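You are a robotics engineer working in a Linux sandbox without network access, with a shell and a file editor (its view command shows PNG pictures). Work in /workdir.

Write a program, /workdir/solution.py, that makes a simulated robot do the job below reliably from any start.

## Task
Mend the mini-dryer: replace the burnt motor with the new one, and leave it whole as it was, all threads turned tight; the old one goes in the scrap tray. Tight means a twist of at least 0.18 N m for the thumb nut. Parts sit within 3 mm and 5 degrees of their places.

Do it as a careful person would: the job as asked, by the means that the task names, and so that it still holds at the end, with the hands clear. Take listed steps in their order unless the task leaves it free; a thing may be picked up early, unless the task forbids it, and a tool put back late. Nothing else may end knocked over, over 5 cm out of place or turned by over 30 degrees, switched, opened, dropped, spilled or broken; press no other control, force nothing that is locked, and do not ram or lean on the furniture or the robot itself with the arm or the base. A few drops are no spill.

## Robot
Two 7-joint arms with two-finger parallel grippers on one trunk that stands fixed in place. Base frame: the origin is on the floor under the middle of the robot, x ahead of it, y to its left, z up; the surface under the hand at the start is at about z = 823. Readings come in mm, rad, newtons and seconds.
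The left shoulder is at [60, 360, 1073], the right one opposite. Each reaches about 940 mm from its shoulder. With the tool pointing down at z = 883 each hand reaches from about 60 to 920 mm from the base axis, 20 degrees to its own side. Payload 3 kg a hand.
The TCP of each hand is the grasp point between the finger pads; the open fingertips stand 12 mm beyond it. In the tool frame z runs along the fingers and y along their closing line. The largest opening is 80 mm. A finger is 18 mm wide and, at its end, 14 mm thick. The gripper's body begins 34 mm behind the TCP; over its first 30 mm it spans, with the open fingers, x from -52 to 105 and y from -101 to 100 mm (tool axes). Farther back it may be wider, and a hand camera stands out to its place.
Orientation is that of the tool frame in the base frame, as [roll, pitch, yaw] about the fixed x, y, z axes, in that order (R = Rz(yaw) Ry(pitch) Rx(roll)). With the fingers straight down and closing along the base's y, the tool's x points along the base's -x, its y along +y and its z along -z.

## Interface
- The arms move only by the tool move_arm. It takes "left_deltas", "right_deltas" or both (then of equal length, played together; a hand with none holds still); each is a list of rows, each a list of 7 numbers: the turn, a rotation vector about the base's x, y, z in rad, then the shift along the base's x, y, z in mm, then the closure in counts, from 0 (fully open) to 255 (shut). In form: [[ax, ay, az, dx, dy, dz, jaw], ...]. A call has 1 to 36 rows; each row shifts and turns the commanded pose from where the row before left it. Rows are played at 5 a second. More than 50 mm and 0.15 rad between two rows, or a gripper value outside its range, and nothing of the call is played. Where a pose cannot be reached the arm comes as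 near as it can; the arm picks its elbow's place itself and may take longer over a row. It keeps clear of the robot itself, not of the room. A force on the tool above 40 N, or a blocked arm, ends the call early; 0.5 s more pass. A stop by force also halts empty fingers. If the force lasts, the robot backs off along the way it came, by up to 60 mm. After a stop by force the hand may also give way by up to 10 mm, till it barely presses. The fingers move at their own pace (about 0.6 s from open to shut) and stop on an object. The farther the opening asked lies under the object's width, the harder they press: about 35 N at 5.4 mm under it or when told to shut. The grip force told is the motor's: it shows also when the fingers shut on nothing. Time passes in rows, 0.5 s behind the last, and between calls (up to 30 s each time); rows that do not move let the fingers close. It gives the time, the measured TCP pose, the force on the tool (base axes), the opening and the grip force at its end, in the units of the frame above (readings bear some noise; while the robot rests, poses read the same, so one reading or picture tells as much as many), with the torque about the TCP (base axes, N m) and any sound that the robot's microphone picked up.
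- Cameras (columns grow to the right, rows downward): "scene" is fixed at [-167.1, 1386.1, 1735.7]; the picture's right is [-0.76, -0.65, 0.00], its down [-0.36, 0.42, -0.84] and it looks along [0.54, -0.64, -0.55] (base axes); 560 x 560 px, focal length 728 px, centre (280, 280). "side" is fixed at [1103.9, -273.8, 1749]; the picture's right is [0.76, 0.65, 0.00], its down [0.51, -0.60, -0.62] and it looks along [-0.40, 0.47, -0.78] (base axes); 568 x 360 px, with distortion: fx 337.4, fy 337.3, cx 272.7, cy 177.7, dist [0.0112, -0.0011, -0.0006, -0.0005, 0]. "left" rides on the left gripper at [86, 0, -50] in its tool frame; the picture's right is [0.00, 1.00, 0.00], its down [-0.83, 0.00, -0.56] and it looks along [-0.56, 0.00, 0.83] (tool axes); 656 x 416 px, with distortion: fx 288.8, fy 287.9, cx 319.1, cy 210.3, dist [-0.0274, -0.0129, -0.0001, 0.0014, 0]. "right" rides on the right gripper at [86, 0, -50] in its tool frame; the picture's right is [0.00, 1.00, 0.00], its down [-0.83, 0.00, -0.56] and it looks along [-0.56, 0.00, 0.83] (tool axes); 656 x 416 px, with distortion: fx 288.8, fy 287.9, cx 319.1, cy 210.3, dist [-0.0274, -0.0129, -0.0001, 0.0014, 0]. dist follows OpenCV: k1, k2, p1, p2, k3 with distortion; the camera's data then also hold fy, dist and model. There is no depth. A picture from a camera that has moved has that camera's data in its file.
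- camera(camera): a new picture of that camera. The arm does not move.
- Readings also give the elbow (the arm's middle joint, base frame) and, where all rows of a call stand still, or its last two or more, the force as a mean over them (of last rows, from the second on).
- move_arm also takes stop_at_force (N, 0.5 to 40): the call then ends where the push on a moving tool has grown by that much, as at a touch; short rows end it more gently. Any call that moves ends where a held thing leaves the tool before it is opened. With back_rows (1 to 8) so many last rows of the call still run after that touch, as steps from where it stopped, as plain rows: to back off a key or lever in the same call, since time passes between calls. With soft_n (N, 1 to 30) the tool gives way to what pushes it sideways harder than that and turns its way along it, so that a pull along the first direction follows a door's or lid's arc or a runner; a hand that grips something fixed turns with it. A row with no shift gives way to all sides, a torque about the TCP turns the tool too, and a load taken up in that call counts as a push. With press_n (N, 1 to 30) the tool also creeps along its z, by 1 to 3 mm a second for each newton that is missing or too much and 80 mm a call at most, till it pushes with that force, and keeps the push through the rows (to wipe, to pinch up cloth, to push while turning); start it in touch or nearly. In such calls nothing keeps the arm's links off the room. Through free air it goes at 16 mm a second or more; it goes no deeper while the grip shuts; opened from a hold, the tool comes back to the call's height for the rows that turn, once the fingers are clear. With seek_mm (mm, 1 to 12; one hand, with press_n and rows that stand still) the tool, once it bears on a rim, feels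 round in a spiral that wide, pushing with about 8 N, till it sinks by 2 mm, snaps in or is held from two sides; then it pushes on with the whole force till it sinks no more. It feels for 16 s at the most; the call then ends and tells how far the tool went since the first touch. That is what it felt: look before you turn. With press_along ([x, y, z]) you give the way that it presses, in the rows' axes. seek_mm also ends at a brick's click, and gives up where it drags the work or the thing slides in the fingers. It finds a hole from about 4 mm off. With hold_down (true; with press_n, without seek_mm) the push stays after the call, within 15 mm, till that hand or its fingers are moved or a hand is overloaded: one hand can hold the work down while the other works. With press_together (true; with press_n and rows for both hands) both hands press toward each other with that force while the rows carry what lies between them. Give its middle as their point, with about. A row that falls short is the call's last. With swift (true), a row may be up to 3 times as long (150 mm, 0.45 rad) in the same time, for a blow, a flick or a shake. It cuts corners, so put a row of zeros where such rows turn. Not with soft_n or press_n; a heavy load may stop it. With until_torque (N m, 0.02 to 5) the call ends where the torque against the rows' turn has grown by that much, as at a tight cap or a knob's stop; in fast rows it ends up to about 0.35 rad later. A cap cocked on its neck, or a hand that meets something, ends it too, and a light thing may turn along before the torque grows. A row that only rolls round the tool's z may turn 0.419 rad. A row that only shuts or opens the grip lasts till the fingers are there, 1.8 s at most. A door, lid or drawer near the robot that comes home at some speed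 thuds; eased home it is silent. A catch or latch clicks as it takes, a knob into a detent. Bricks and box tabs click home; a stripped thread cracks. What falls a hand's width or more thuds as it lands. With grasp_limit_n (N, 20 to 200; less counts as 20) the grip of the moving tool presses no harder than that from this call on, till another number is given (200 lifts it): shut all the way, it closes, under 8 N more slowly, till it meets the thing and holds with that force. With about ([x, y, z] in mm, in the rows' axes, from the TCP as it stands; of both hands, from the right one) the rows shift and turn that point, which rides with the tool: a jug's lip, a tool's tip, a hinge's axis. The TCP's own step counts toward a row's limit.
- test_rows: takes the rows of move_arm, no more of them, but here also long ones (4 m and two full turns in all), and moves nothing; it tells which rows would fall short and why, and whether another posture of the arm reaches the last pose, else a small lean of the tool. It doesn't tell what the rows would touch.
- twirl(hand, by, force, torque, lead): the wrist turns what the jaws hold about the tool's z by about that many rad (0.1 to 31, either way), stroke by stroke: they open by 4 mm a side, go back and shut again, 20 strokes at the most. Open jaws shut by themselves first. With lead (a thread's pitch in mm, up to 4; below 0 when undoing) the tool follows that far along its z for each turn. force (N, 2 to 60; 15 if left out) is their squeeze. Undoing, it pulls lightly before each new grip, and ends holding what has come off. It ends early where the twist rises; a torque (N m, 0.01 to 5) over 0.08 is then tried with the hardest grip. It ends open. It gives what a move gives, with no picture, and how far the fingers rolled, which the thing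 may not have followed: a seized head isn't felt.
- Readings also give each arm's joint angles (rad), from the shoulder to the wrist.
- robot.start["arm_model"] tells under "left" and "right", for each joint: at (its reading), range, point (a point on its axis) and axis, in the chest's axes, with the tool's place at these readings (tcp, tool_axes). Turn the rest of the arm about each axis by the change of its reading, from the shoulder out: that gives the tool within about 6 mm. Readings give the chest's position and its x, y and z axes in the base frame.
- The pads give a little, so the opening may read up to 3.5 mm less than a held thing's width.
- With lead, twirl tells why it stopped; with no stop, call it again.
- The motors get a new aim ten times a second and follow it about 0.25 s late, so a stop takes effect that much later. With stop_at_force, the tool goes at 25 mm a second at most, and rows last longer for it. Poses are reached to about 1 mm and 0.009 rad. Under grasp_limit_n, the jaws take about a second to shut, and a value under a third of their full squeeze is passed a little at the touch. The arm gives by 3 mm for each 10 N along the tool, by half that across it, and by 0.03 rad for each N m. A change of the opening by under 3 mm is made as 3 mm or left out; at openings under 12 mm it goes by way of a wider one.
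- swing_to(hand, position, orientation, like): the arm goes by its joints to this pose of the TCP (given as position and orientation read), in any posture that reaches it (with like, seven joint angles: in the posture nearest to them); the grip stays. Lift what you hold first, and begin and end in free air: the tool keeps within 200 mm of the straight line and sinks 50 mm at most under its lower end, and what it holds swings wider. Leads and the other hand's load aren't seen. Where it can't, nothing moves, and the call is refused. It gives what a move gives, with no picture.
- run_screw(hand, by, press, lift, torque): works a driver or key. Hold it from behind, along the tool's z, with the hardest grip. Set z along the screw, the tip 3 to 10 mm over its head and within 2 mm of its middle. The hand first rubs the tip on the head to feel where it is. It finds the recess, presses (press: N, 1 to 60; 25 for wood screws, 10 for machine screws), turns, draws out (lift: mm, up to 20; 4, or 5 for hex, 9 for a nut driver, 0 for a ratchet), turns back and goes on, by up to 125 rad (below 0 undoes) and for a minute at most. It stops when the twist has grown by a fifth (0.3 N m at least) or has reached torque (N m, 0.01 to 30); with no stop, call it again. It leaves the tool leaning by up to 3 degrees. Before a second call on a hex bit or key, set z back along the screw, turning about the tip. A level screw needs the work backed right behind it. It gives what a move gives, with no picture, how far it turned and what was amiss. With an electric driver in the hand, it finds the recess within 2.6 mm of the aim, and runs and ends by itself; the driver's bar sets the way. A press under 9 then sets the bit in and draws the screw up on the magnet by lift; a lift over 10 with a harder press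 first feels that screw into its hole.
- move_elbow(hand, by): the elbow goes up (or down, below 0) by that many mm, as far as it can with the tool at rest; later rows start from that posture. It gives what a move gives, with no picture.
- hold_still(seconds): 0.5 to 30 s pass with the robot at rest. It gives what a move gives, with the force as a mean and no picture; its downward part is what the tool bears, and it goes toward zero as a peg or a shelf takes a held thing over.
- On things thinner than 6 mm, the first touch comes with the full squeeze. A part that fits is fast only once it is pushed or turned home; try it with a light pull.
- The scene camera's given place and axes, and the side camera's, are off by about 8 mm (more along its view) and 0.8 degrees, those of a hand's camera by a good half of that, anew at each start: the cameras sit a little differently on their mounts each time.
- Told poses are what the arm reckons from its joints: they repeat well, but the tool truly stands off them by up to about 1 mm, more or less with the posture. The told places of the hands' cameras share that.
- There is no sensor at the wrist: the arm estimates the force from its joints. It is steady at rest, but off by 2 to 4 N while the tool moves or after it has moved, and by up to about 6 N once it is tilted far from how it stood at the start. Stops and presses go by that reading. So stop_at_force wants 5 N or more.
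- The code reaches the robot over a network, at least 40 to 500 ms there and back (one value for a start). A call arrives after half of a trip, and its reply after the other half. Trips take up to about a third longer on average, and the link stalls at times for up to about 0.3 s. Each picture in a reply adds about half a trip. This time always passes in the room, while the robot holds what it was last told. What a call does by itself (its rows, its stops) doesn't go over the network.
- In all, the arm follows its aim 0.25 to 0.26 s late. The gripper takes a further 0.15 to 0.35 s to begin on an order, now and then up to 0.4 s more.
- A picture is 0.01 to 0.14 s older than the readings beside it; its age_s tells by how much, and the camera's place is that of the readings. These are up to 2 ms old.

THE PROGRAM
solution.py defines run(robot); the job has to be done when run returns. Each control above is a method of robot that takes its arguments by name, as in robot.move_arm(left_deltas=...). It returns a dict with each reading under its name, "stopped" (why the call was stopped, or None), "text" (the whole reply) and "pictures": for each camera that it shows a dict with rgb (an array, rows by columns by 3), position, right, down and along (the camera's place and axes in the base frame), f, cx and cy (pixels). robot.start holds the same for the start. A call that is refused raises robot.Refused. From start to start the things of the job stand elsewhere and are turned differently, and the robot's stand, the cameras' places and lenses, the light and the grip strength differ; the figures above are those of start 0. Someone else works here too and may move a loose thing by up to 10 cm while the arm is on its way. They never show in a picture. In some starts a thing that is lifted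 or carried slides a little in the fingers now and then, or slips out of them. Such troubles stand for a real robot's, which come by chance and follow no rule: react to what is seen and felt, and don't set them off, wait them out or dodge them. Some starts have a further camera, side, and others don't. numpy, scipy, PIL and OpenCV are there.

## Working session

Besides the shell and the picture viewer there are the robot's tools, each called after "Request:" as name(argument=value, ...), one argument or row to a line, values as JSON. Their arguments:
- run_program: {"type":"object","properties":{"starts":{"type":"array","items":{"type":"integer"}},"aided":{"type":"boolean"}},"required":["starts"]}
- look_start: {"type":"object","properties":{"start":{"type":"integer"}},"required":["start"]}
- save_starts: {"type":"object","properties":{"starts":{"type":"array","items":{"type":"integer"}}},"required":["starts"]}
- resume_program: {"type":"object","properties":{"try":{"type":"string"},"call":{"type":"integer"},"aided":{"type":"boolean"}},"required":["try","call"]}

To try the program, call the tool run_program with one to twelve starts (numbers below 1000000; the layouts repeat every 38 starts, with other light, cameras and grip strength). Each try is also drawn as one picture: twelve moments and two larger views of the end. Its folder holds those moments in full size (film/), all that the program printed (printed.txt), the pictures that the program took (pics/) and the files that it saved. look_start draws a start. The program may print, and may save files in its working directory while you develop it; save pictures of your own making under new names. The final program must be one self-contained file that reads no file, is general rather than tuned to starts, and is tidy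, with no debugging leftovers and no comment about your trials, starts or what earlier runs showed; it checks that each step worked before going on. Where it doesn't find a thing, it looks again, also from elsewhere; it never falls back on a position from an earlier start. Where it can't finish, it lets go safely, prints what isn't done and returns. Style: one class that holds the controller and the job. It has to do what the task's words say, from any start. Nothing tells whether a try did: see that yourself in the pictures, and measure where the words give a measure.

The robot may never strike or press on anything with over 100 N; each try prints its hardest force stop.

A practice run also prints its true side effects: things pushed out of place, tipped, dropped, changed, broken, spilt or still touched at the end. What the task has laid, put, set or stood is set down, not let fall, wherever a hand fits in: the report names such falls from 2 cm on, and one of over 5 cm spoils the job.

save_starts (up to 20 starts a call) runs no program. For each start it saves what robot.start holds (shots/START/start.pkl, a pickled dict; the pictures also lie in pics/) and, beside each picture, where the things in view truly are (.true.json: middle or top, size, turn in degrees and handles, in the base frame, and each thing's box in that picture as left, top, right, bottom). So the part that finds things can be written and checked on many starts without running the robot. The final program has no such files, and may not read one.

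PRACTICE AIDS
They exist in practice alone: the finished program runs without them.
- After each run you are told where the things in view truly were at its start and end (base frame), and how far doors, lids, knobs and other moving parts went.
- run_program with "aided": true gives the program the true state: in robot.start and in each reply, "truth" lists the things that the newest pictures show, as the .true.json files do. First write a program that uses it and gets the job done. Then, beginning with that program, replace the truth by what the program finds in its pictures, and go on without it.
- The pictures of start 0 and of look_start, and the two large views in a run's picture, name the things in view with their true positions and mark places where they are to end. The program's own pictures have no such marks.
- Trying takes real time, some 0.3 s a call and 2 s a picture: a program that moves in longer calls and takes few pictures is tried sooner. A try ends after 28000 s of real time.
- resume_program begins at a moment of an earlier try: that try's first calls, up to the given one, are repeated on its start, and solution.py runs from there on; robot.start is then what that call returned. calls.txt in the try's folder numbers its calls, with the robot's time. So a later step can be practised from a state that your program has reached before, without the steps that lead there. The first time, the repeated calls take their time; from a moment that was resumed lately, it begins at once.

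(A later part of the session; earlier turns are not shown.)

```bash
cd /workdir && cat dev/job.py
```

```text
# ------------------------------------------------------------------------------------------------- arms

LEFT, RIGHT = "left", "right"
SIDE, OTHER = {LEFT: 1, RIGHT: -1}, {LEFT: RIGHT, RIGHT: LEFT}
ARM_LENGTH, ARM_RESERVE, WRIST_OFFSET, HAND_LENGTH = 719.0, 14.0, 88.0, 207.0
ROLL_MIDDLE, ROLL_LIMIT = -45 * DEG, 145 * DEG
BENCH_ABOUT = 823.0
SURVEY_HEIGHT, TRAVEL_HEIGHT, OVER_DRYER, LOOK_DISTANCE, HEADROOM = 340.0, 290.0, 148.0, 85.0, 14.0
ALL_YAWS = np.arange(0, 360, 15) * DEG
REACHING_LEANS, ALL_LEANS = np.arange(-32, 17, 8) * DEG, np.arange(-56, 49, 8) * DEG
ASKEW = 7 * DEG
AMPLE, HOPELESS = 8.0, -20.0  # the ratings over which a grip is good enough, and under which it is not tried
TIGHT = 0.18
THREAD_ANGLE = 2 * np.pi * (NUT_ON_THREAD - PLATE_TOP) / THREAD_PITCH
# Sideways offsets at which a part is tried in its seat.
FEELING = [radius * heading(2 * np.pi * i / count) for radius, count in ((0, 2), (0.9, 5), (1.8, 7)) for i in range(count)]
# In the tool's axes: the gripper body's underside, the box on one side of it, the camera on the other, the wrist.
HAND_OUTLINE = np.array([(x, y, -34) for x in (-21, 21) for y in np.linspace(-101, 101, 11)]
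                        + [(x, y, -110) for x in (-25, 25) for y in (-101, 101)]
                        + [(x, y, z) for x, z in ((-54, -44), (50, -56), (75, -56), (92, -47), (110, -70))
                           for y in (-20, 20)]
                        + [58 * heading(yaw) + UP * z for yaw in ALL_YAWS[::3] for z in (-140, -210, -280)])

# How a hand gets at a part, and a pose in which a part can be put down. A rating is about the clearance left.
Grip = namedtuple("Grip", "rating hand yaw lean")
Spot = namedtuple("Spot", "rating pose")
# The way a part is held: twist is the tool's yaw less the part's.
Hold = namedtuple("Hold", "hand lean twist", defaults=(LEFT, 0.0, 90 * DEG))


def best(choices):
    return max(choices, key=lambda choice: choice[0])


def shoulder(hand):
    return np.array([60.0, 360.0 * SIDE[hand], 1073.0])


def bearing(hand, places):
    arm = places - shoulder(hand)
    return np.arctan2(arm[..., 1], arm[..., 0])


def overreach(hand, places, fingers=-UP):
    """By how much the arm is too short to put the TCP at these places with the fingers pointing this way."""
    arm = places - HAND_LENGTH * fingers - shoulder(hand)
    return np.hypot(arm @ fingers, norm(np.cross(arm, fingers), axis=-1) - WRIST_OFFSET) - ARM_LENGTH + ARM_RESERVE


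def within_reach(hand, pose):
    """The pose, drawn in toward the shoulder as far as the arm needs."""
    while (excess := overreach(hand, place_of(pose), pose[:3, 2])) > 4:
        pose = shifted(pose, (3 - excess) * heading(bearing(hand, place_of(pose))))
    return pose


def swivel(hand, places, yaw):
    """How far from the middle of its range the last joint stands when the upright tool has this yaw there."""
    return wrapped(yaw - bearing(hand, places) - SIDE[hand] * ROLL_MIDDLE)


def wrist_angles(hand, places, axes):
    """The swivel of a tool with these axes, elbow up, and the sine of the fingers' angle under the forearm."""
    arm = places - HAND_LENGTH * axes[:, 2] - shoulder(hand)
    outward = arm * LEVEL / norm(arm * LEVEL, axis=-1, keepdims=True)
    distance = norm(arm - WRIST_OFFSET * outward, axis=-1, keepdims=True)
    dip = np.arccos(np.minimum(distance / ARM_LENGTH, 1)) - np.arcsin(arm[..., 2:] / distance) + 9 * DEG
    to_elbow = (UP * np.sin(dip) - outward * np.cos(dip)) @ axes
    return (wrapped(np.arctan2(to_elbow[..., 1], to_elbow[..., 0]) - SIDE[hand] * ROLL_MIDDLE),
            -(outward * np.sin(dip) + UP * np.cos(dip)) @ axes[:, 2])


def forearm_outline(hand, places, fingers):
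    """For each TCP place, points under the head of the forearm, which stands out toward the other arm."""
    wrist = places - HAND_LENGTH * fingers
    aside = np.cross(wrist - shoulder(hand), fingers)
    aside /= norm(aside, axis=-1, keepdims=True)
    head = wrist + WRIST_OFFSET * np.cross(aside, fingers)
    return np.stack([head + back * np.cross(UP, aside) + SIDE[hand] * out * aside - 60 * UP
                     for back in (-50, 0, 50, 110) for out in (-135, -90, -45, 0, 55)], axis=1)


def fingertips(opening):
    return np.array([(x, side * (opening / 2 + y), 12) for x in (-10, 10) for y in (3, 15) for side in (-1, 1)])


def grasp_point(part, pose, lean=0.0):
    """Where the TCP goes to grip a part at this pose, the fingertips clear of what the part lies on."""
    point = transformed(pose, UP * part.grip)
    point[2] = max(point[2], underside(part, place_of(pose), pose[:3, 2]) + 15) + 5 * abs(lean)
    return point


def jaw_counts(opening):
    return round(255 * (1 - opening / 80))


class Setback(Exception):
    """A step did not work as it should."""


class DryerRepair:
    """Drives the robot through the repair."""

    def __init__(self, robot):
        self.robot, self.state = robot, robot.start
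        self.wood = {hand: wood_tone(robot.start["pictures"][hand]["rgb"]) for hand in SIDE}
        self.mount = {hand: np.zeros(6) for hand in SIDE}
        self.jaw = {hand: 0 for hand in SIDE}
        self.bench = BENCH_ABOUT
        self.housing = self.home = self.tray = None
        self.scenery = self.depth = None                # maps of the bench without the dryer and its parts
        self.relief = self.levels = self.room = None    # maps of all that is in the way of the part being handled
        self.loose = {}    # part's name: its pose, while it is not in its place in the dryer
        self.spots = {}    # part's name: the pose in which it is laid aside
        self.held = {}     # hand: the part in it, and that part's pose in the tool's frame
        self.lost = set()  # names of the parts whose pose is in doubt

    # -------------------------------------------------------------------------------------------- job

    def run(self):
        steps = [("find the dryer", self.find_dryer), ("find the new motor and the scrap tray", self.survey),
                 ("bring the dryer within reach", self.bring_dryer_near), ("find room for the parts", self.lay_out)]
        steps += [(f"take off the {part.name}", partial(self.take_off, part)) for part in (*NUTS, GRILLE, FILTER)]
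        steps += [("put the burnt motor in the scrap tray", self.scrap_motor)]
        steps += [(f"fit the {part.name}", partial(self.put_on, part)) for part in (NEW_MOTOR, FILTER, GRILLE, *NUTS)]
        steps += [("check the dryer", self.check_dryer), ("put the dryer back", self.put_dryer_back)]
        for index, (_, step) in enumerate(steps):
            if not self.attempt(step):
                print("Not done:", "; ".join(name for name, _ in steps[index:]))
                self.attempt(self.give_up)
                break
        else:
            print("The dryer is mended and the burnt motor is in the scrap tray.")
        self.attempt(self.clear_hands)

    def attempt(self, step):
        """Does a step, and after a setback clears the hands and begins it again. Tells whether it worked."""
        for count in range(7):
            try:
                if count:
                    self.clear_hands()
                step()
                return True
            except (Setback, self.robot.Refused) as setback:
                print(f"Setback: {setback}.")
        return False

    def clear_hands(self):
        for hand in SIDE:
            self.retire(hand)

    def retire(self, hand):
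        if hand in self.held:
            self.lay_aside(hand)
        self.travel(hand, tool_pose([630, 520 * SIDE[hand], BENCH_ABOUT + SURVEY_HEIGHT + 20], 0))

    def give_up(self):
        """Puts what a hand still holds down where it was taken from."""
        for hand, (part, _) in list(self.held.items()):
            self.set_down(hand, at_height(self.loose[part.name], self.bench), np.inf)

    def take_off(self, part):
        if part.name in self.lost or self.on_dryer(self.where(part)):
            self.pick_up(part)
            self.lay_aside(LEFT)

    def scrap_motor(self):
        self.locate_tray()
        if OLD_MOTOR.name in self.lost:
            self.search(OLD_MOTOR)
        if not self.is_scrapped():
            self.stand_up(OLD_MOTOR)
            if self.scrapping()[0] < AMPLE:
                self.plan_hand_over()
                self.pick_up(OLD_MOTOR)
                self.lay_aside(LEFT)
            _, hold, spot = self.scrapping()
            self.pick_up(OLD_MOTOR, hold)
            if not self.set_down(hold.hand, spot):
                raise Setback("the burnt motor could not be set down in the scrap tray")
            if self.recognise([self.locate_tray()], OLD_MOTOR, self.where(OLD_MOTOR), 15)[0] is None:
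                self.search(OLD_MOTOR)
        if not self.is_scrapped():
            raise Setback("the burnt motor is not in the scrap tray")

    def put_on(self, part):
        if part in NUTS or HOUSING.name in self.lost:
            self.locate_dryer()
        self.pick_up(part)
        self.insert(part)
        if part in NUTS:
            self.tighten(part)
        self.let_go(LEFT, part)
        del self.loose[part.name]
        self.lost.discard(part.name)

    def check_dryer(self):
        self.locate_dryer()
        for part in (*NUTS, GRILLE):
            seat = self.seat(part)
            pose, _ = self.find(LEFT, part)
            if norm(place_of(pose) - place_of(seat)) > 3 or tilt_of(pose) > 3 * DEG:
                raise Setback(f"the {part.name} is not in its place")

    # -------------------------------------------------------------------------------------- the dryer

    def seat(self, part):
        """A part's pose in the whole dryer."""
        side = 1 - 2 * NUTS.index(part) if part in NUTS else 0
        return self.housing @ upright([side * STUD_OFFSET, 0, part.levels[0]])

    def on_dryer(self, pose):
        return norm((place_of(pose) - place_of(self.housing)) * LEVEL) < 85 and pose[2, 3] > self.bench + 30

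    def find_dryer(self):
        """Finds the grille, and on its dots the bench's height and how the two cameras sit."""
        grille, views = self.calibrate(LEFT, self.first_sight())
        if grille is None:
            raise Setback("the grille's dots were not seen from enough sides")
        self.bench = grille[2, 3] - GRILLE_SEAT
        self.housing = nozzle_first(views, at_height(grille, self.bench))
        self.calibrate(RIGHT, grille)

    def first_sight(self):
        for overview in self.overviews(LEFT):
            for place in purple_things(overview, self.bench):
                for turn in (-90 * DEG, 90 * DEG):
                    view = self.look_from(LEFT, tool_pose(place + UP * TRAVEL_HEIGHT, bearing(LEFT, place) + turn))
< truncated lines 256-621 >
    def fetch(self, part, least):
        """Brings a part that lies awkwardly to free bench, if a way to do so rates at least so well.

        A tipped part is righted on the way by changing the hand's lean, so far that it settles on its foot.
        """
        pose = self.where(part)
        tipped = tilt_of(pose) > ASKEW
        if part.edges is MOTOR_EDGES and tilt_of(pose) > 50 * DEG:
            part = part._replace(**MOTOR_BODY_GRIP)
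        self.map_obstacles(part)
        spot_for = cache(partial(self.bench_spot, part))
        ways = [(max(least, HOPELESS), None, None)]
        for hand in SIDE:
            for grip in self.grips(hand, part, pose, ALL_LEANS, ALL_YAWS):
                for lean in (ALL_LEANS if tipped else [grip.lean]) if grip.rating > least else []:
                    turn = (grip.lean - lean) * heading(grip.yaw + 90 * DEG)
                    miss = tilt_of(shifted(pose, 0, turn))
                    skew = abs(pose[:3, 2] @ heading(grip.yaw + 90 * DEG))
                    if miss < 27 * DEG:
                        rating = min(grip.rating, spot_for(Hold(hand, lean)).rating)
                        ways.append((rating - 15 * miss - 30 * skew, grip, lean))
        _, grip, lean = best(ways)
        if grip is None:
            return False
        self.spots[part.name] = spot_for(Hold(grip.hand, lean)).pose
        self.take(part, *self.find(grip.hand, part, [grip.lean], [grip.yaw]))
        if tipped:
            righted = upright(np.zeros(3), yaw_of(pose) if part is GRILLE else grip.yaw)
            self.held[grip.hand] = part, inv(tool_pose(grasp_point(part, righted, lean), grip.yaw, lean)) @ righted
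        self.lay_aside(grip.hand)
        self.lost.add(part.name)
        return True

    def reach_for(self, part, pose, grip):
        """Puts the open fingers round a part, from just over it."""
        goal = tool_pose(grasp_point(part, pose, grip.lean), grip.yaw, grip.lean)
        if grip.rating < HOPELESS:
            raise Setback(f"the hand cannot get at the {part.name}")
        if self.follow(grip.hand, [shifted(goal, UP * 45), goal], stop_at_force=9):
            raise Setback(f"the hand met something on its way to the {part.name}")
        self.align(grip.hand, goal, 0.7)

    def grasp(self, hand, part):
        self.set_jaws(hand, 0, part.squeeze)
        if abs(self.state[f"{hand}_finger_gap"] - part.width) > 4:
            self.set_jaws(hand, part.opening)
            raise Setback(f"the fingers missed the {part.name}")

    def take(self, part, pose, grip):
        """Grips a part, a nut on its stud after undoing it, and lifts it off."""
        hand = grip.hand
        self.lost.add(part.name)
        self.reach_for(part, pose, grip)
        tool = self.tool(hand)
        in_hand = inv(tool) @ upright(place_of(pose), yaw_of(pose if part is GRILLE else tool))
        in_hand[1, 3] = 0
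        if part in NUTS and any(norm(place_of(pose) - place_of(self.seat(nut))) < 9 for nut in NUTS):
            self.loose[part.name] = pose
            self.undo(part)
        self.grasp(hand, part)
        self.held[hand], self.loose[part.name] = (part, in_hand), pose
        if self.nudge(hand, UP * (30 if self.on_dryer(pose) else HEADROOM), stop_at_force=15):
            self.follow(hand, [at_height(self.tool(hand), tool[2, 3])], stop_at_force=20)
            self.let_go(hand, part)
            raise Setback(f"the {part.name} did not come free")

    def let_go(self, hand, part):
        self.held.pop(hand, None)
        self.set_jaws(hand, part.opening)
        self.nudge(hand, UP * 40, step=15)

    def holding_at(self, hand, place, yaw):
        """The tool's pose, at this yaw, that stands the held part upright at a place."""
        to_tool = inv(self.held[hand][1])
        return upright(place, yaw - yaw_of(to_tool)) @ to_tool

    def held_pose(self, hand):
        return self.tool(hand) @ self.held[hand][1]

    def set_down(self, hand, spot, tolerance=11):
        """Lowers the held part till it is felt to stand at this pose, and lets go. Tells whether it got there."""
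        part, grip = self.held[hand][0], self.setting_grip(hand, spot)
        goal = self.holding_at(hand, place_of(spot), grip.yaw)
        self.carry(hand, goal)
        if not (self.follow(hand, self.descent(hand, shifted(goal, UP * 9)), stop_at_force=7)
                or self.follow(hand, [shifted(goal, -UP * 12)], step=2, stop_at_force=7)):
            return False
        if self.held_pose(hand)[2, 3] > spot[2, 3] + tolerance:
            self.note_slide(hand, self.look(hand))
        pose = self.held_pose(hand)
        if pose[2, 3] > spot[2, 3] + tolerance:
            return False
        self.note(part, upright([*pose[:2, 3], spot[2, 3]], yaw_of(pose)))
        self.let_go(hand, part)
        return True

    def lay_aside(self, hand):
        part, to_tool = self.held[hand][0], inv(self.held[hand][1])
        if part.name not in self.spots or self.setting_grip(hand, self.spots[part.name]).rating < 0:
            self.plan_spot(part, [Hold(hand, lean_of(to_tool), yaw_of(to_tool))])
        if not self.set_down(hand, self.spots[part.name]):
            blocked = disc(place_of(self.spots.pop(part.name)), 12)
            self.scenery[blocked] = np.maximum(self.scenery[blocked], 1)
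            raise Setback(f"the place for the {part.name} is not free")

    def insert(self, part):
        """Lowers the held part into its seat; where it stays up on an edge, looks again and tries a little aside."""
        mouth = {NEW_MOTOR.name: MOTOR_COLLAR, FILTER.name: BOSS_TOP}.get(part.name, STUD_TIP) + 3 - part.levels[0]
        home = NUT_ON_THREAD - PLATE_TOP if part in NUTS else 0
        for offset in FEELING:
            seat, goal = self.aim_at_seat(part)
            goal = shifted(goal, offset * (1.6 if part in (NEW_MOTOR, FILTER) else 1))
            self.follow(LEFT, self.descent(LEFT, shifted(goal, UP * mouth)), stop_at_force=9)
            self.align(LEFT, at_height(goal, self.tool(LEFT)[2, 3]), 0.4)
            touched = self.follow(LEFT, [shifted(goal, UP * (home - 8))], step=2, stop_at_force=11)
            if touched and self.held_pose(LEFT)[2, 3] < seat[2, 3] + home + 3:
                self.loose[part.name] = shifted(seat, UP * home)
                return
        raise Setback(f"the {part.name} did not go into its seat")

    def aim_at_seat(self, part):
        """Holds a part over its seat, so that the camera sees both. Gives the seat's pose and the tool's for it."""
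        guess = self.seat(part)
        yaw = self.setting_grip(LEFT, guess).yaw
        beyond = 0 if part in (NEW_MOTOR, FILTER) else 35 * heading(yaw)
        station = self.holding_at(LEFT, place_of(at_height(guess, self.bench + OVER_DRYER)) + beyond, yaw)
        self.carry(LEFT, station)
        self.follow(LEFT, self.descent(LEFT, station), stop_at_force=9)
        view = self.look(LEFT)
        self.note_slide(LEFT, view)
        seat = self.find_seat(view, part)
        if part is GRILLE:
            yaw += wrapped(yaw_of(seat) + yaw_of(inv(self.held[LEFT][1])) - yaw, np.pi)
        return seat, self.holding_at(LEFT, place_of(seat), yaw)

    # ------------------------------------------------------------------------------------- thumb nuts

    def twirl(self, by, **options):
        """Turns the nut between the fingers till the twirl stops or has gone that far. Gives why, and how far."""
        rolled, stopped = 0.0, None
        for _ in range(8):
            stopped = self.call(LEFT, "twirl", hand=LEFT, by=float(np.sign(by) * min(abs(by) - rolled, 31)), force=20,
                                lead=float(np.sign(by) * THREAD_PITCH), **options)
            rolled += abs(self.state["fingers rolled"])
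            if stopped or rolled > abs(by) - 1:
                break
        return stopped or "", rolled

    def undo(self, nut):
        stopped, _ = self.twirl(-THREAD_ANGLE - 15)
        if "come off" not in stopped:
            self.let_go(LEFT, nut)
            raise Setback(f"the {nut.name} did not come off")

    def tighten(self, nut):
        """Runs a nut down its whole thread to twice the twist that is wanted, or somewhat less if the pads slip."""
        del self.held[LEFT]
        stopped, rolled = self.twirl(THREAD_ANGLE + 8, torque=2 * TIGHT)
        if not stopped:
            stopped, _ = self.twirl(12, torque=1.5 * TIGHT)
        if "rose to the torque" not in stopped or rolled < THREAD_ANGLE - 10:
            self.let_go(LEFT, nut)
            raise Setback(f"the {nut.name} did not come tight at the end of its thread")

    # ----------------------------------------------------------------------------------------- motion

    def tool(self, hand):
        pose = upright(self.state[f"{hand}_position"])
        pose[:3, :3] = Rotation.from_euler("xyz", self.state[f"{hand}_orientation"]).as_matrix()
        return pose

    def swivel(self, hand):
        """The tool's present swivel, taken the same way round as the last joint stands."""
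        tool, joint = self.tool(hand), SIDE[hand] * (self.state[f"{hand}_joint angles"][6] - ROLL_MIDDLE)
        return joint + wrapped(swivel(hand, place_of(tool), yaw_of(tool)) - joint)

    def call(self, hand, control, /, **arguments):
        """Works a control and checks that the hand still has its part. Gives why the call stopped, if it did."""
        self.state = getattr(self.robot, control)(**arguments)
        stopped = self.state["stopped"]
        if hand in self.held:
            part = self.held[hand][0]
            if "left the tool" in (stopped or "") or self.state[f"{hand}_finger_gap"] < part.width / 2:
                self.loose[part.name] = self.held_pose(hand)
                self.lost.add(part.name)
                del self.held[hand]
                raise Setback(f"the {part.name} slipped out of the fingers")
        return stopped

    def follow(self, hand, poses, step=40, **options):
        """Moves the tool straight through these poses. Gives why it stopped early, if it did."""
        rows, last = [], self.tool(hand)
        for pose in poses:
            turn, shift = Rotation.from_matrix(pose[:3, :3] @ last[:3, :3].T).as_rotvec(), place_of(pose) - place_of(last)
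            count = int(np.ceil(max(norm(shift) / step, norm(turn) / 0.145, 1)))
            rows += [np.r_[turn / count, shift / count, self.jaw[hand]].tolist()] * count
            last = pose
        for first in range(0, len(rows), 36):
            stopped = self.call(hand, "move_arm", **{f"{hand}_deltas": rows[first:first + 36]}, **options)
            if stopped:
                return stopped
        return None

    def nudge(self, hand, shift, **options):
        return self.follow(hand, [shifted(self.tool(hand), shift)], **options)

    def go(self, hand, poses, **options):
        """Follows these poses and checks that the tool got to the last."""
        stopped = self.follow(hand, poses, **options)
        if stopped or poses and norm(place_of(self.tool(hand)) - place_of(poses[-1])) > 15:
            raise Setback(f"the {hand} arm did not get where it was sent ({stopped or 'it fell short'})")

    def descent(self, hand, goal):
        """Poses from the tool's height straight to the goal, or as near that line as the arm reaches."""
        z = self.tool(hand)[2, 3]
        heights = np.linspace(z, goal[2, 3], int(abs(z - goal[2, 3]) / 38) + 2)
        return [within_reach(hand, at_height(goal, height)) for height in heights]

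    def travel(self, hand, goal):
        """Takes the empty hand up, across with the elbow up, and down to the goal; among the things, by feel."""
        start = self.tool(hand)
        if np.abs(start - goal)[:3, :3].max() < 0.02 and norm(place_of(start) - place_of(goal)) < 3:
            return
        top = max(goal[2, 3], self.bench + TRAVEL_HEIGHT)
        if start[2, 3] < top - 5:
            self.go(hand, self.descent(hand, at_height(start, top)))
        over = within_reach(hand, at_height(goal, top))
        roll = SIDE[hand] * wrist_angles(hand, place_of(over), over[:3, :3])[0] + ROLL_MIDDLE
        posture = np.array([-SIDE[hand] * bearing(hand, place_of(over)), 0.5, 0, 1.5, 0, 1.1, roll])
        if self.call(hand, "swing_to", hand=hand, position=place_of(over).tolist(), like=posture.tolist(),
                     orientation=Rotation.from_matrix(over[:3, :3]).as_euler("xyz").tolist()):
            raise Setback(f"the {hand} arm was stopped on its way")
        if goal[2, 3] < top:
            down = self.descent(hand, goal)
            self.go(hand, [pose for pose in down if pose[2, 3] > self.bench + OVER_DRYER + 15])
            self.go(hand, [pose for pose in down if pose[2, 3] <= self.bench + OVER_DRYER + 15], stop_at_force=10)

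    def carry(self, hand, goal):
        """Brings the held part over the goal by feel, and no higher than the things on the way need."""
        (part, in_hand), start = self.held[hand], self.tool(hand)
        ends = np.array([[*start[:2, 3], 0, self.swivel(hand), lean_of(start)],
                         [*goal[:2, 3], 0, swivel(hand, place_of(goal), yaw_of(goal)), lean_of(goal)]])
        count = int(max(norm(ends[1, :2] - ends[0, :2]) / 12, norm(ends[1, 3:] - ends[0, 3:]) / 0.1)) + 2
        track = [tool_pose(place, roll - swivel(hand, np.array(place), 0), lean)
                 for *place, roll, lean in np.linspace(*ends, count)]
        rims = [[x, y, z] + radius * heading(yaw) for x, y, radius, top in part.solid for z in (0, top) for yaw in ALL_YAWS]
        load = np.r_[HAND_OUTLINE, fingertips(part.width), transformed(in_hand, rims)]
        swept = np.array([transformed(pose, load) for pose in track])
        skyline = ndimage.maximum_filter(self.relief, 7) + self.bench + HEADROOM
        needs = (skyline[cell_of(swept)] - swept[..., 2]).max(axis=1)
        needs[-1] = max(needs[-1], goal[2, 3])
        needs = ndimage.maximum_filter1d(needs, 3)
        heights = np.minimum(np.maximum.accumulate(needs), np.maximum.accumulate(needs[::-1])[::-1])
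        path = [at_height(start, max(heights[0], start[2, 3]))]
        path += [within_reach(hand, at_height(pose, z)) for pose, z in zip(track[1:], heights[1:])]
        self.go(hand, path, stop_at_force=15)

    def align(self, hand, goal, tolerance):
        """Nudges the tool till it rests within the tolerance of the goal, sideways."""
        for _ in range(4):
            self.call(hand, "hold_still", seconds=0.7)
            miss = place_of(goal) - place_of(self.tool(hand))
            if norm(miss[:2]) < tolerance:
                return
            self.follow(hand, [shifted(goal, -0.3 * miss)])
        self.call(hand, "hold_still", seconds=0.7)

    def set_jaws(self, hand, opening, squeeze=200):
        self.jaw[hand] = jaw_counts(opening)
        self.follow(hand, [self.tool(hand)] * 3, grasp_limit_n=squeeze)


def run(robot):
    DryerRepair(robot).run()
```

```bash
cd /workdir && sed -n 228,600p dev/job.py
```

```text
        for overview in self.overviews(LEFT):
            for place in purple_things(overview, self.bench):
                for turn in (-90 * DEG, 90 * DEG):
                    view = self.look_from(LEFT, tool_pose(place + UP * TRAVEL_HEIGHT, bearing(LEFT, place) + turn))
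                    for guess in nut_pairs(view, self.bench):
                        grille = find_grille(view, guess, 15, np.arange(0.88, 1.13, 0.03))
                        if grille is not None:
                            return upright(place_of(grille), yaw_of(grille))
        raise Setback("the dryer was not seen")

    def calibrate(self, hand, grille):
        """Finds how a camera sits. Gives the grille's exact pose (None if too few views show it) and the views."""
        plate = place_of(grille) + UP * DOT_HEIGHT
        ahead = bearing(hand, plate)
        poses = [tool_pose(plate + UP * 100 + side * heading(ahead + 90 * DEG) - 20 * heading(ahead), ahead)
                 for side in (80, -80)]
        poses += [tool_pose(plate + UP * 80, ahead + SIDE[hand] * turn * DEG) for turn in (90, 0, -90, -180)]
        poses += [tool_pose(plate, ahead - SIDE[hand] * 90 * DEG, lean * DEG) @ upright(-90 * UP) for lean in (25, -20)]
        self.mount[hand] = np.zeros(6)
        views = [self.look_from(hand, pose) for pose in poses]
        scales = np.arange(0.91, 1.1, 0.03)
        sightings = [(view, dots) for view in views if (dots := match_dots(view, grille, 21, scales))]
        if len(sightings) < 5:
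            return None, views
        self.mount[hand], grille = fit_mount(sightings, grille)
        return grille, views

    def locate_dryer(self):
        self.find(LEFT, HOUSING if GRILLE.name in self.loose else GRILLE, REACHING_LEANS, ALL_YAWS)
        self.lost.discard(HOUSING.name)

    def dryer_overreach(self, shifts):
        """By how much the left arm would be too short to lift the parts off the dryer, were it shifted."""
        tops = [at_height(self.seat(part), self.bench + OVER_DRYER + part.grip) for part in (OLD_MOTOR, *NUTS)]
        return np.max([overreach(LEFT, place_of(top) + shifts) for top in tops], axis=0)

    def bring_dryer_near(self):
        if self.dryer_overreach(0) > -2:
            centre = place_of(self.housing)
            shifts = square_grid(160, MAP_STEP).reshape(-1, 3)
            shifts = shifts[self.dryer_overreach(shifts) < -12]
            cells, room = MAP_CELLS[relief_of(HOUSING, self.housing, self.bench) > 0], margin_map(self.scenery == 0)
            inset = self.depth[cell_of(centre + shifts)] - radius_of(HOUSING)
            slack = np.min([inset] + [room[cell_of(cells + share * shifts[:, None])].min(axis=1) for share in (0.5, 1)], 0)
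            if not np.any(slack > HOPELESS):
                raise Setback("there is no room for the dryer within reach")
            merit = 2 * np.minimum(slack, 10) + 0.3 * np.minimum(inset, 45) - 0.3 * norm(shifts, axis=1)
            self.home = centre if self.home is None else self.home
            self.move_dryer(centre + shifts[merit.argmax()])
        if self.home is not None:
            self.survey()

    def put_dryer_back(self):
        if self.home is not None:
            self.move_dryer(self.home)

    def move_dryer(self, place):
        """Lifts the whole dryer just off the bench by the grille's knob, and stands it at a place."""
        grille, grip = self.find(LEFT, GRILLE, REACHING_LEANS[REACHING_LEANS <= 0], ALL_YAWS)
        self.reach_for(GRILLE, grille, grip)
        self.grasp(LEFT, GRILLE)
        start = self.tool(LEFT)
        if not self.nudge(LEFT, 19 * UP, step=3):
            self.nudge(LEFT, (place - place_of(grille)) * LEVEL, stop_at_force=12)
        self.follow(LEFT, [at_height(self.tool(LEFT), start[2, 3])], step=3, stop_at_force=28)
        self.housing = shifted(self.housing, (place_of(self.tool(LEFT)) - place_of(start)) * LEVEL)
        self.let_go(LEFT, GRILLE)
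        self.locate_dryer()
        if norm(place_of(self.housing) - place) > 9:
            raise Setback("the dryer did not come all the way")

    # ------------------------------------------------------------------------------ the bench and tray

    def overviews(self, hand):
        """Views straight down on all that the arm reaches, from a near and a far row of places."""
        for radius, turn, angles in ((620, 0, (-24, -4, 16)), (780, -175, (14, -5, -24))):
            for angle in SIDE[hand] * np.array(angles) * DEG:
                pose = tool_pose(shoulder(hand) + radius * heading(angle), angle + SIDE[hand] * turn * DEG, -20 * DEG)
                yield self.look_from(hand, at_height(pose, self.bench + SURVEY_HEIGHT))

    def survey(self):
        """Maps the bench, and finds the scrap tray and the new motor on it."""
        views = [*self.overviews(RIGHT), *self.overviews(LEFT)]
        maps = map_bench(views, self.bench)
        trays = [tray for view in views if (tray := find_tray(view, self.bench)) is not None]
        middles = [unproject(view, [view.lens[:2, 2] * [1, 0.7]], self.bench + BOARD_TOP)[0] for view in views]
        motor, score = surest(find_round([view], NEW_MOTOR, upright(middle), 200) for view, middle in zip(views, middles))
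        for thing, seen in (("bench's top", maps), ("scrap tray", trays), (NEW_MOTOR.name, score > SEEN)):
            if not seen:
                raise Setback(f"the {thing} was not seen")
        usual = np.median([place_of(tray) for tray in trays], axis=0)
        self.tray = min(trays, key=lambda tray: norm(place_of(tray) - usual))
        self.loose[NEW_MOTOR.name] = motor
        self.lost.add(NEW_MOTOR.name)
        self.scenery, self.depth = maps
        centre, dryer = place_of(self.housing), relief_of(HOUSING, self.housing, self.bench) > 0
        self.scenery[disc(centre, 130) & (self.scenery > 95)] = 95
        self.scenery[disc(centre, 88) | ndimage.binary_dilation(dryer, iterations=4)] = 0
        self.scenery[disc(place_of(motor), 90) & (self.scenery < 20) | disc(place_of(motor), 55)] = 20

    def locate_tray(self):
        """Looks at the scrap tray again. Gives the view."""
        place = place_of(self.tray)
        hand = min(SIDE, key=lambda hand: overreach(hand, place))
        for yaw in bearing(hand, place) + np.array([0, 50, -50, 95, -95]) * DEG:
            view = self.look_from(hand, tool_pose(place - 40 * heading(yaw) + UP * SURVEY_HEIGHT, yaw, -15 * DEG))
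            tray = find_tray(view, self.bench)
            if tray is not None and norm(place_of(tray) - place) < 200:
                self.tray = tray
                self.scenery[(self.tray_margins() > 0) & (self.scenery < TRAY_RIM)] = TRAY_RIM
                return view
        raise Setback("the scrap tray was not seen")

    def tray_margins(self):
        return TRAY_SIDE / 2 - np.abs(transformed(inv(self.tray), MAP_CELLS)[..., :2]).max(axis=-1)

    def is_scrapped(self):
        pose = self.where(OLD_MOTOR)
        inside = self.tray_margins()[cell_of(transformed(pose, UP * height_of(OLD_MOTOR) / 2))]
        return inside > 20 and underside(OLD_MOTOR, place_of(pose), pose[:3, 2]) < self.tray[2, 3] + 8

    def tray_spot(self, hold):
        return self.roomiest(OLD_MOTOR, self.tray_margins() - 8, self.tray[2, 3], [hold])

    def scrapping(self):
        """The best way to take the burnt motor to the tray in one go: its rating, the Hold and the pose in the tray."""
        self.map_obstacles(OLD_MOTOR)
        pose, ways = self.where(OLD_MOTOR), []
        for hand, lean in product(SIDE, [0.0] if self.on_dryer(pose) else REACHING_LEANS):
            spot = self.tray_spot(Hold(hand, lean))
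            ways.append((min(self.best_grip(hand, OLD_MOTOR, pose, [lean]).rating, spot.rating), Hold(hand, lean), spot.pose))
        return best(ways)

    def plan_hand_over(self):
        """Chooses the burnt motor's spot so that the right hand can take it from there to the tray."""
        self.map_obstacles(OLD_MOTOR)
        holds = {Hold(RIGHT, lean): self.tray_spot(Hold(RIGHT, lean)).rating for lean in REACHING_LEANS}
        self.plan_spot(OLD_MOTOR, [hold for hold, rating in holds.items() if rating >= min(max(holds.values()), AMPLE)])

    # ------------------------------------------------------------------------------- places and grips

    def map_obstacles(self, part):
        """Maps what is in the way of handling this part: how high it stands, and the room beside it at each level."""
        is_open = part in (FILTER, OLD_MOTOR)
        things = [HOUSING] + [other for other in PARTS if other.name in self.loose or not is_open]
        self.relief = np.max([self.scenery] + [relief_of(thing, self.where(thing), self.bench)
                                               for thing in things if thing.name != part.name], axis=0)
        self.levels = np.unique(self.relief)
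        self.room = np.array([-margin_map(ndimage.binary_fill_holes(self.relief > level)) for level in self.levels])

    def room_at(self, points):
        """How far these points are, sideways, from things that reach up to them."""
        level = np.searchsorted(self.levels, points[..., 2] - self.bench - 2, "right") - 1
        return self.room[(level.clip(0), *cell_of(points))]

    def rate(self, hand, part, places, yaw, lean):
        """For each TCP place, the arm's clearance, less for things under the fingers and for straining the joints."""
        pose = tool_pose(np.zeros(3), yaw, lean)
        body, tips = (places[:, None] + transformed(pose, points) for points in (HAND_OUTLINE, fingertips(part.opening)))
        body = np.concatenate([body, forearm_outline(hand, places, pose[:3, 2])], axis=1)
        clearance = np.minimum(self.room_at(body), 5 * (body[..., 2] - self.bench - 3)).min(axis=1).clip(max=25)
        snags = (self.relief[cell_of(tips)] > (tips[..., 2] - self.bench).clip(0)).sum(axis=1).clip(max=4)
        foot = places[:, 2:] - part.grip - self.bench
        lifted = places + UP * np.where(foot > 30, OVER_DRYER - foot, 25)
        roll, bend = wrist_angles(hand, places, pose[:3, :3])
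        cramped = (np.maximum(abs(roll), abs(swivel(hand, places, yaw))) > ROLL_LIMIT) | (bend < 0.15)
        strain = 5 * overreach(hand, lifted, pose[:3, 2]).clip(0) + 1e4 * cramped + 12 * abs(lean)
        return clearance - 8 * snags - strain - np.cos(yaw - bearing(hand, places))

    def roomiest(self, part, floor, z, holds):
        """The best Spot on a floor (a margin map at the level z) at which a part can be held in all these ways."""
        places = MAP_CELLS[::2, ::2][floor[::2, ::2] >= min(radius_of(part) - 10, floor.max() - 8)] + UP * z
        beyond = np.max([overreach(hold.hand, places) for hold in holds], axis=0)
        nearest = np.argsort(beyond)[:2500]
        places, beyond = places[nearest], beyond[nearest]
        yaws = ALL_YAWS[:len(ALL_YAWS) // 2 if part is GRILLE else 1]
        ratings = np.array([np.min([floor[cell_of(places + x * heading(yaw))] - radius for x, _, radius, _ in part.solid], 0)
                            for yaw in yaws])
        for hand, lean, twist in set(holds):
            table = [self.rate(hand, part, places + grasp_point(part, np.eye(4), lean), yaw + twist, lean) for yaw in ALL_YAWS]
            ratings = np.minimum(ratings, np.reshape(table, (-1, *ratings.shape)).max(axis=0))
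        safety = (0.08 * self.room_at(places + UP * 75).clip(max=140) + 0.1 * (-beyond).clip(0, 50)
                  + 0.15 * (self.depth[cell_of(places)] - radius_of(part)).clip(max=80))
        merit = ratings + 3 * ratings.clip(max=AMPLE) + safety - 0.02 * norm(places - place_of(self.housing), axis=1)
        turn, index = np.unravel_index(merit.argmax(), merit.shape)
        return Spot(ratings[turn, index], upright(places[index], yaws[turn]))

    def bench_spot(self, part, hold):
        """The best Spot on bench that no other thing lies on or is meant to, for this Hold and the usual one."""
        taken = self.relief + sum(relief_of(other, self.spots[other.name], self.bench) for other in PARTS
                                  if other.name in self.spots and other.name != part.name)
        return self.roomiest(part, margin_map((taken == 0) & (self.depth > 8)), self.bench, [hold, Hold()])

    def plan_spot(self, part, holds=(Hold(),)):
        """Chooses where a part is laid aside, to suit any one of these Holds."""
        self.map_obstacles(part)
        spot = best(self.bench_spot(part, hold) for hold in holds)
        if spot.rating < 0 and self.spots:
            self.spots = {}
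            spot = best(self.bench_spot(part, hold) for hold in holds)
        if spot.rating < HOPELESS / 2:
            raise Setback(f"there is no place to put the {part.name}")
        self.spots[part.name] = spot.pose

    def lay_out(self):
        hands_over = self.scrapping()[0] < AMPLE
        for part in (GRILLE, FILTER, *NUTS):
            if hands_over and OLD_MOTOR.name not in self.spots:
                self.plan_hand_over()
            self.plan_spot(part)

    def grips(self, hand, part, pose, leans, yaws):
        return [Grip(self.rate(hand, part, grasp_point(part, pose, lean)[None], yaw, lean)[0], hand, yaw, lean)
                for yaw, lean in product(yaws, leans)]

    def best_grip(self, hand, part, pose, leans, yaws=None):
        return best(self.grips(hand, part, pose, leans, self.grip_yaws(part, pose) if yaws is None else yaws))

    def grip_yaws(self, part, pose):
        """The yaws at which a part may be held.

        The grille has its ears along the closing line, if possible so that the wrist can seat it the way round it was.
        In the dryer the hand keeps between the studs.
        """
        if part is GRILLE:
            twists = np.array([-90, 90]) * DEG
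            fit = np.all([abs(swivel(LEFT, place_of(end), yaw_of(end) + twists)) < ROLL_LIMIT
                          for end in (pose, self.housing)], axis=0)
            return yaw_of(pose) + (twists[fit] if fit.any() else twists)
        if self.on_dryer(pose) and part not in NUTS:
            return yaw_of(self.housing) + np.array([45, 135, 225, 315]) * DEG
        return ALL_YAWS

    def setting_grip(self, hand, pose):
        """The Grip with which the held part is best brought to a pose, turning it no more than is needed."""
        def merit(grip):
            reverses = part is GRILLE and self.on_dryer(pose) and grip.yaw != yaws[0]
            return grip.rating - 1000 * reverses - 4 * abs(swivel(hand, place_of(pose), grip.yaw) - self.swivel(hand))

        part, to_tool = self.held[hand][0], inv(self.held[hand][1])
        yaws = yaw_of(pose) + yaw_of(to_tool) + np.array([0, np.pi]) if part is GRILLE else self.grip_yaws(part, pose)
        return max(self.grips(hand, part, upright(place_of(pose)), [lean_of(to_tool)], yaws), key=merit)

    # ---------------------------------------------------------------------------------------- looking

    def look(self, hand):
        self.call(hand, "hold_still", seconds=0.8)
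        return make_view(self.robot.camera(camera=hand)["pictures"][hand], self.mount[hand], self.wood[hand])

    def look_from(self, hand, pose):
        self.retire(OTHER[hand])
        self.travel(hand, pose)
        return self.look(hand)

    def where(self, part):
        return self.loose.get(part.name, self.seat(part))

    def lookalikes(self, part):
        """The places of the other parts that could be taken for this one."""
        kin = NUTS if part in NUTS else (OLD_MOTOR, NEW_MOTOR) if part.edges is MOTOR_EDGES else ()
        return [place_of(self.where(other)) for other in kin if other.name != part.name]

    def recognise(self, views, part, guess, spread):
        """A part's pose near the guess and how well it fits the views; None, 0 if it is not there."""
        if part is GRILLE:
            poses = [pose for view in views if (pose := find_grille(view, guess, spread)) is not None]
            pose, score = surest((pose, edge_score(views, part, place_of(pose)[None], pose[:3, 2])[0]) for pose in poses)
        else:
            pose, score = find_round(views, part, guess, spread, self.lookalikes(part))
        if score < (SEEN if tilt_of(guess) < ASKEW else SEEN / 2):
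            return None, 0.0
        return (find_studs(views, pose, min(2 * spread, 90) * DEG)[0] if part is HOUSING else pose), score

    def note(self, part, pose):
        """Keeps where a part was seen; if it is in the dryer, where the dryer then stands."""
        self.lost.discard(part.name)
        if part.name in self.loose:
            self.loose[part.name] = pose
        else:
            shift = (place_of(pose) - place_of(self.seat(part))) * LEVEL
            self.housing = upright(place_of(self.housing) + shift, yaw_of(pose))

    def find(self, hand, part, leans=(0.0,), yaws=None):
        """A part's pose, seen from just over it, and the best Grip on it."""
        self.jaw[hand] = jaw_counts(part.opening)
        for _ in range(3):
            self.map_obstacles(part)
            guess = self.where(part)
            grip = self.best_grip(hand, part, guess, leans, yaws)
            station = grasp_point(part, guess) + UP * (LOOK_DISTANCE if grip.rating > 0 else OVER_DRYER)
            view = self.look_from(hand, tool_pose(station, grip.yaw, grip.lean))
            pose, _ = self.recognise([view], part, guess, 7 if hand == LEFT else 15)
            if pose is None:
                self.search(part)
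            else:
                self.note(part, pose)
            if self.where(part)[:3, 2] @ guess[:3, 2] < np.cos(ASKEW):
                raise Setback(f"the {part.name} lies otherwise than it did")
            if pose is not None:
                return pose, grip
        raise Setback(f"the {part.name} was not seen from close by")

    def search(self, part):
        """Looks for a part from three sides, where it was last and then farther along the bench."""
        last, is_loose = self.where(part), part.name in self.loose
        for aside in (0, 200, -200, 400, -400):
            ground = np.array([last[0, 3], np.clip(last[1, 3] + aside, -500, 650), self.bench])
            hand = LEFT if ground[1] > -80 else RIGHT
            self.set_jaws(hand, 80)
            views = [self.look_from(hand, tool_pose(ground - 50 * heading(yaw) + UP * TRAVEL_HEIGHT, yaw, -15 * DEG))
                     for yaw in bearing(hand, ground) + SIDE[hand] * np.array([85, -25, -135]) * DEG]
            pose, score = surest(self.recognise(views, part, upright(ground + UP * level, yaw_of(last)), 130)
                                 for level in (part.levels if is_loose else part.levels[:1]))
            if is_loose:
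                area = MAP_CELLS[disc(ground, 180) & (self.depth > -20)] + UP * self.bench
                tumbled, fit = find_tumbled(views, part, area, self.lookalikes(part))
                if fit > max(score + 0.04, 0.85 * SEEN):
                    pose = tumbled if tilt_of(tumbled) > ASKEW else upright(place_of(tumbled))
                    if part is GRILLE:
                        pose, _ = self.recognise(views, part, pose @ upright(np.zeros(3), yaw_of(last)), 15)
            if pose is not None:
                self.note(part, pose)
                return
        raise Setback(f"the {part.name} was not seen")

    def find_seat(self, view, part):
        """The pose of the held part's seat, from a view past that part."""
        pose, score = find_round([view], STUD if part in NUTS else HOUSING, at_height(self.seat(part), self.bench), 6)
        if part is GRILLE and pose is not None:
            pose, score = find_studs([view], pose, 8 * DEG)
        if score < SEEN / 2:
            self.lost.add(HOUSING.name)
            raise Setback(f"the seat of the {part.name} is not where it was")
        if part not in NUTS:
            self.housing = pose
        return shifted(pose, UP * part.levels[0])

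    def note_slide(self, hand, view):
        """Corrects the held part's pose in the hand if the view shows that it has slid."""
        part, in_hand = self.held[hand]
        tool = self.tool(hand)
        if part is GRILLE:
            pose = find_grille(view, tool @ in_hand, 9, (0.88, 0.92, 0.96, 1.0))
            in_hand = in_hand if pose is None else inv(tool) @ pose
        else:
            seen, score = find_held(view, part, tool, in_hand)
            in_hand = seen if score > SEEN else in_hand
        self.held[hand] = part, in_hand

    # --------------------------------------------------------------------------------------- handling

    def pick_up(self, part, hold=Hold()):
        self.stand_up(part)
        pose, grip = self.find(hold.hand, part, [hold.lean])
        if grip.rating < 0 and part.name in self.loose and self.fetch(part, grip.rating + 5):
            self.stand_up(part)
            pose, grip = self.find(hold.hand, part, [hold.lean])
        self.take(part, pose, grip)

    def stand_up(self, part):
        """Looks for a part whose pose is in doubt, and rights it if it has tipped."""
        for _ in range(4):
            if part.name in self.lost:
                self.search(part)
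            if tilt_of(self.where(part)) < ASKEW:
                return
            if not self.fetch(part, HOPELESS):
                break
        raise Setback(f"the {part.name} could not be stood up")

    def fetch(self, part, least):
        """Brings a part that lies awkwardly to free bench, if a way to do so rates at least so well.
```

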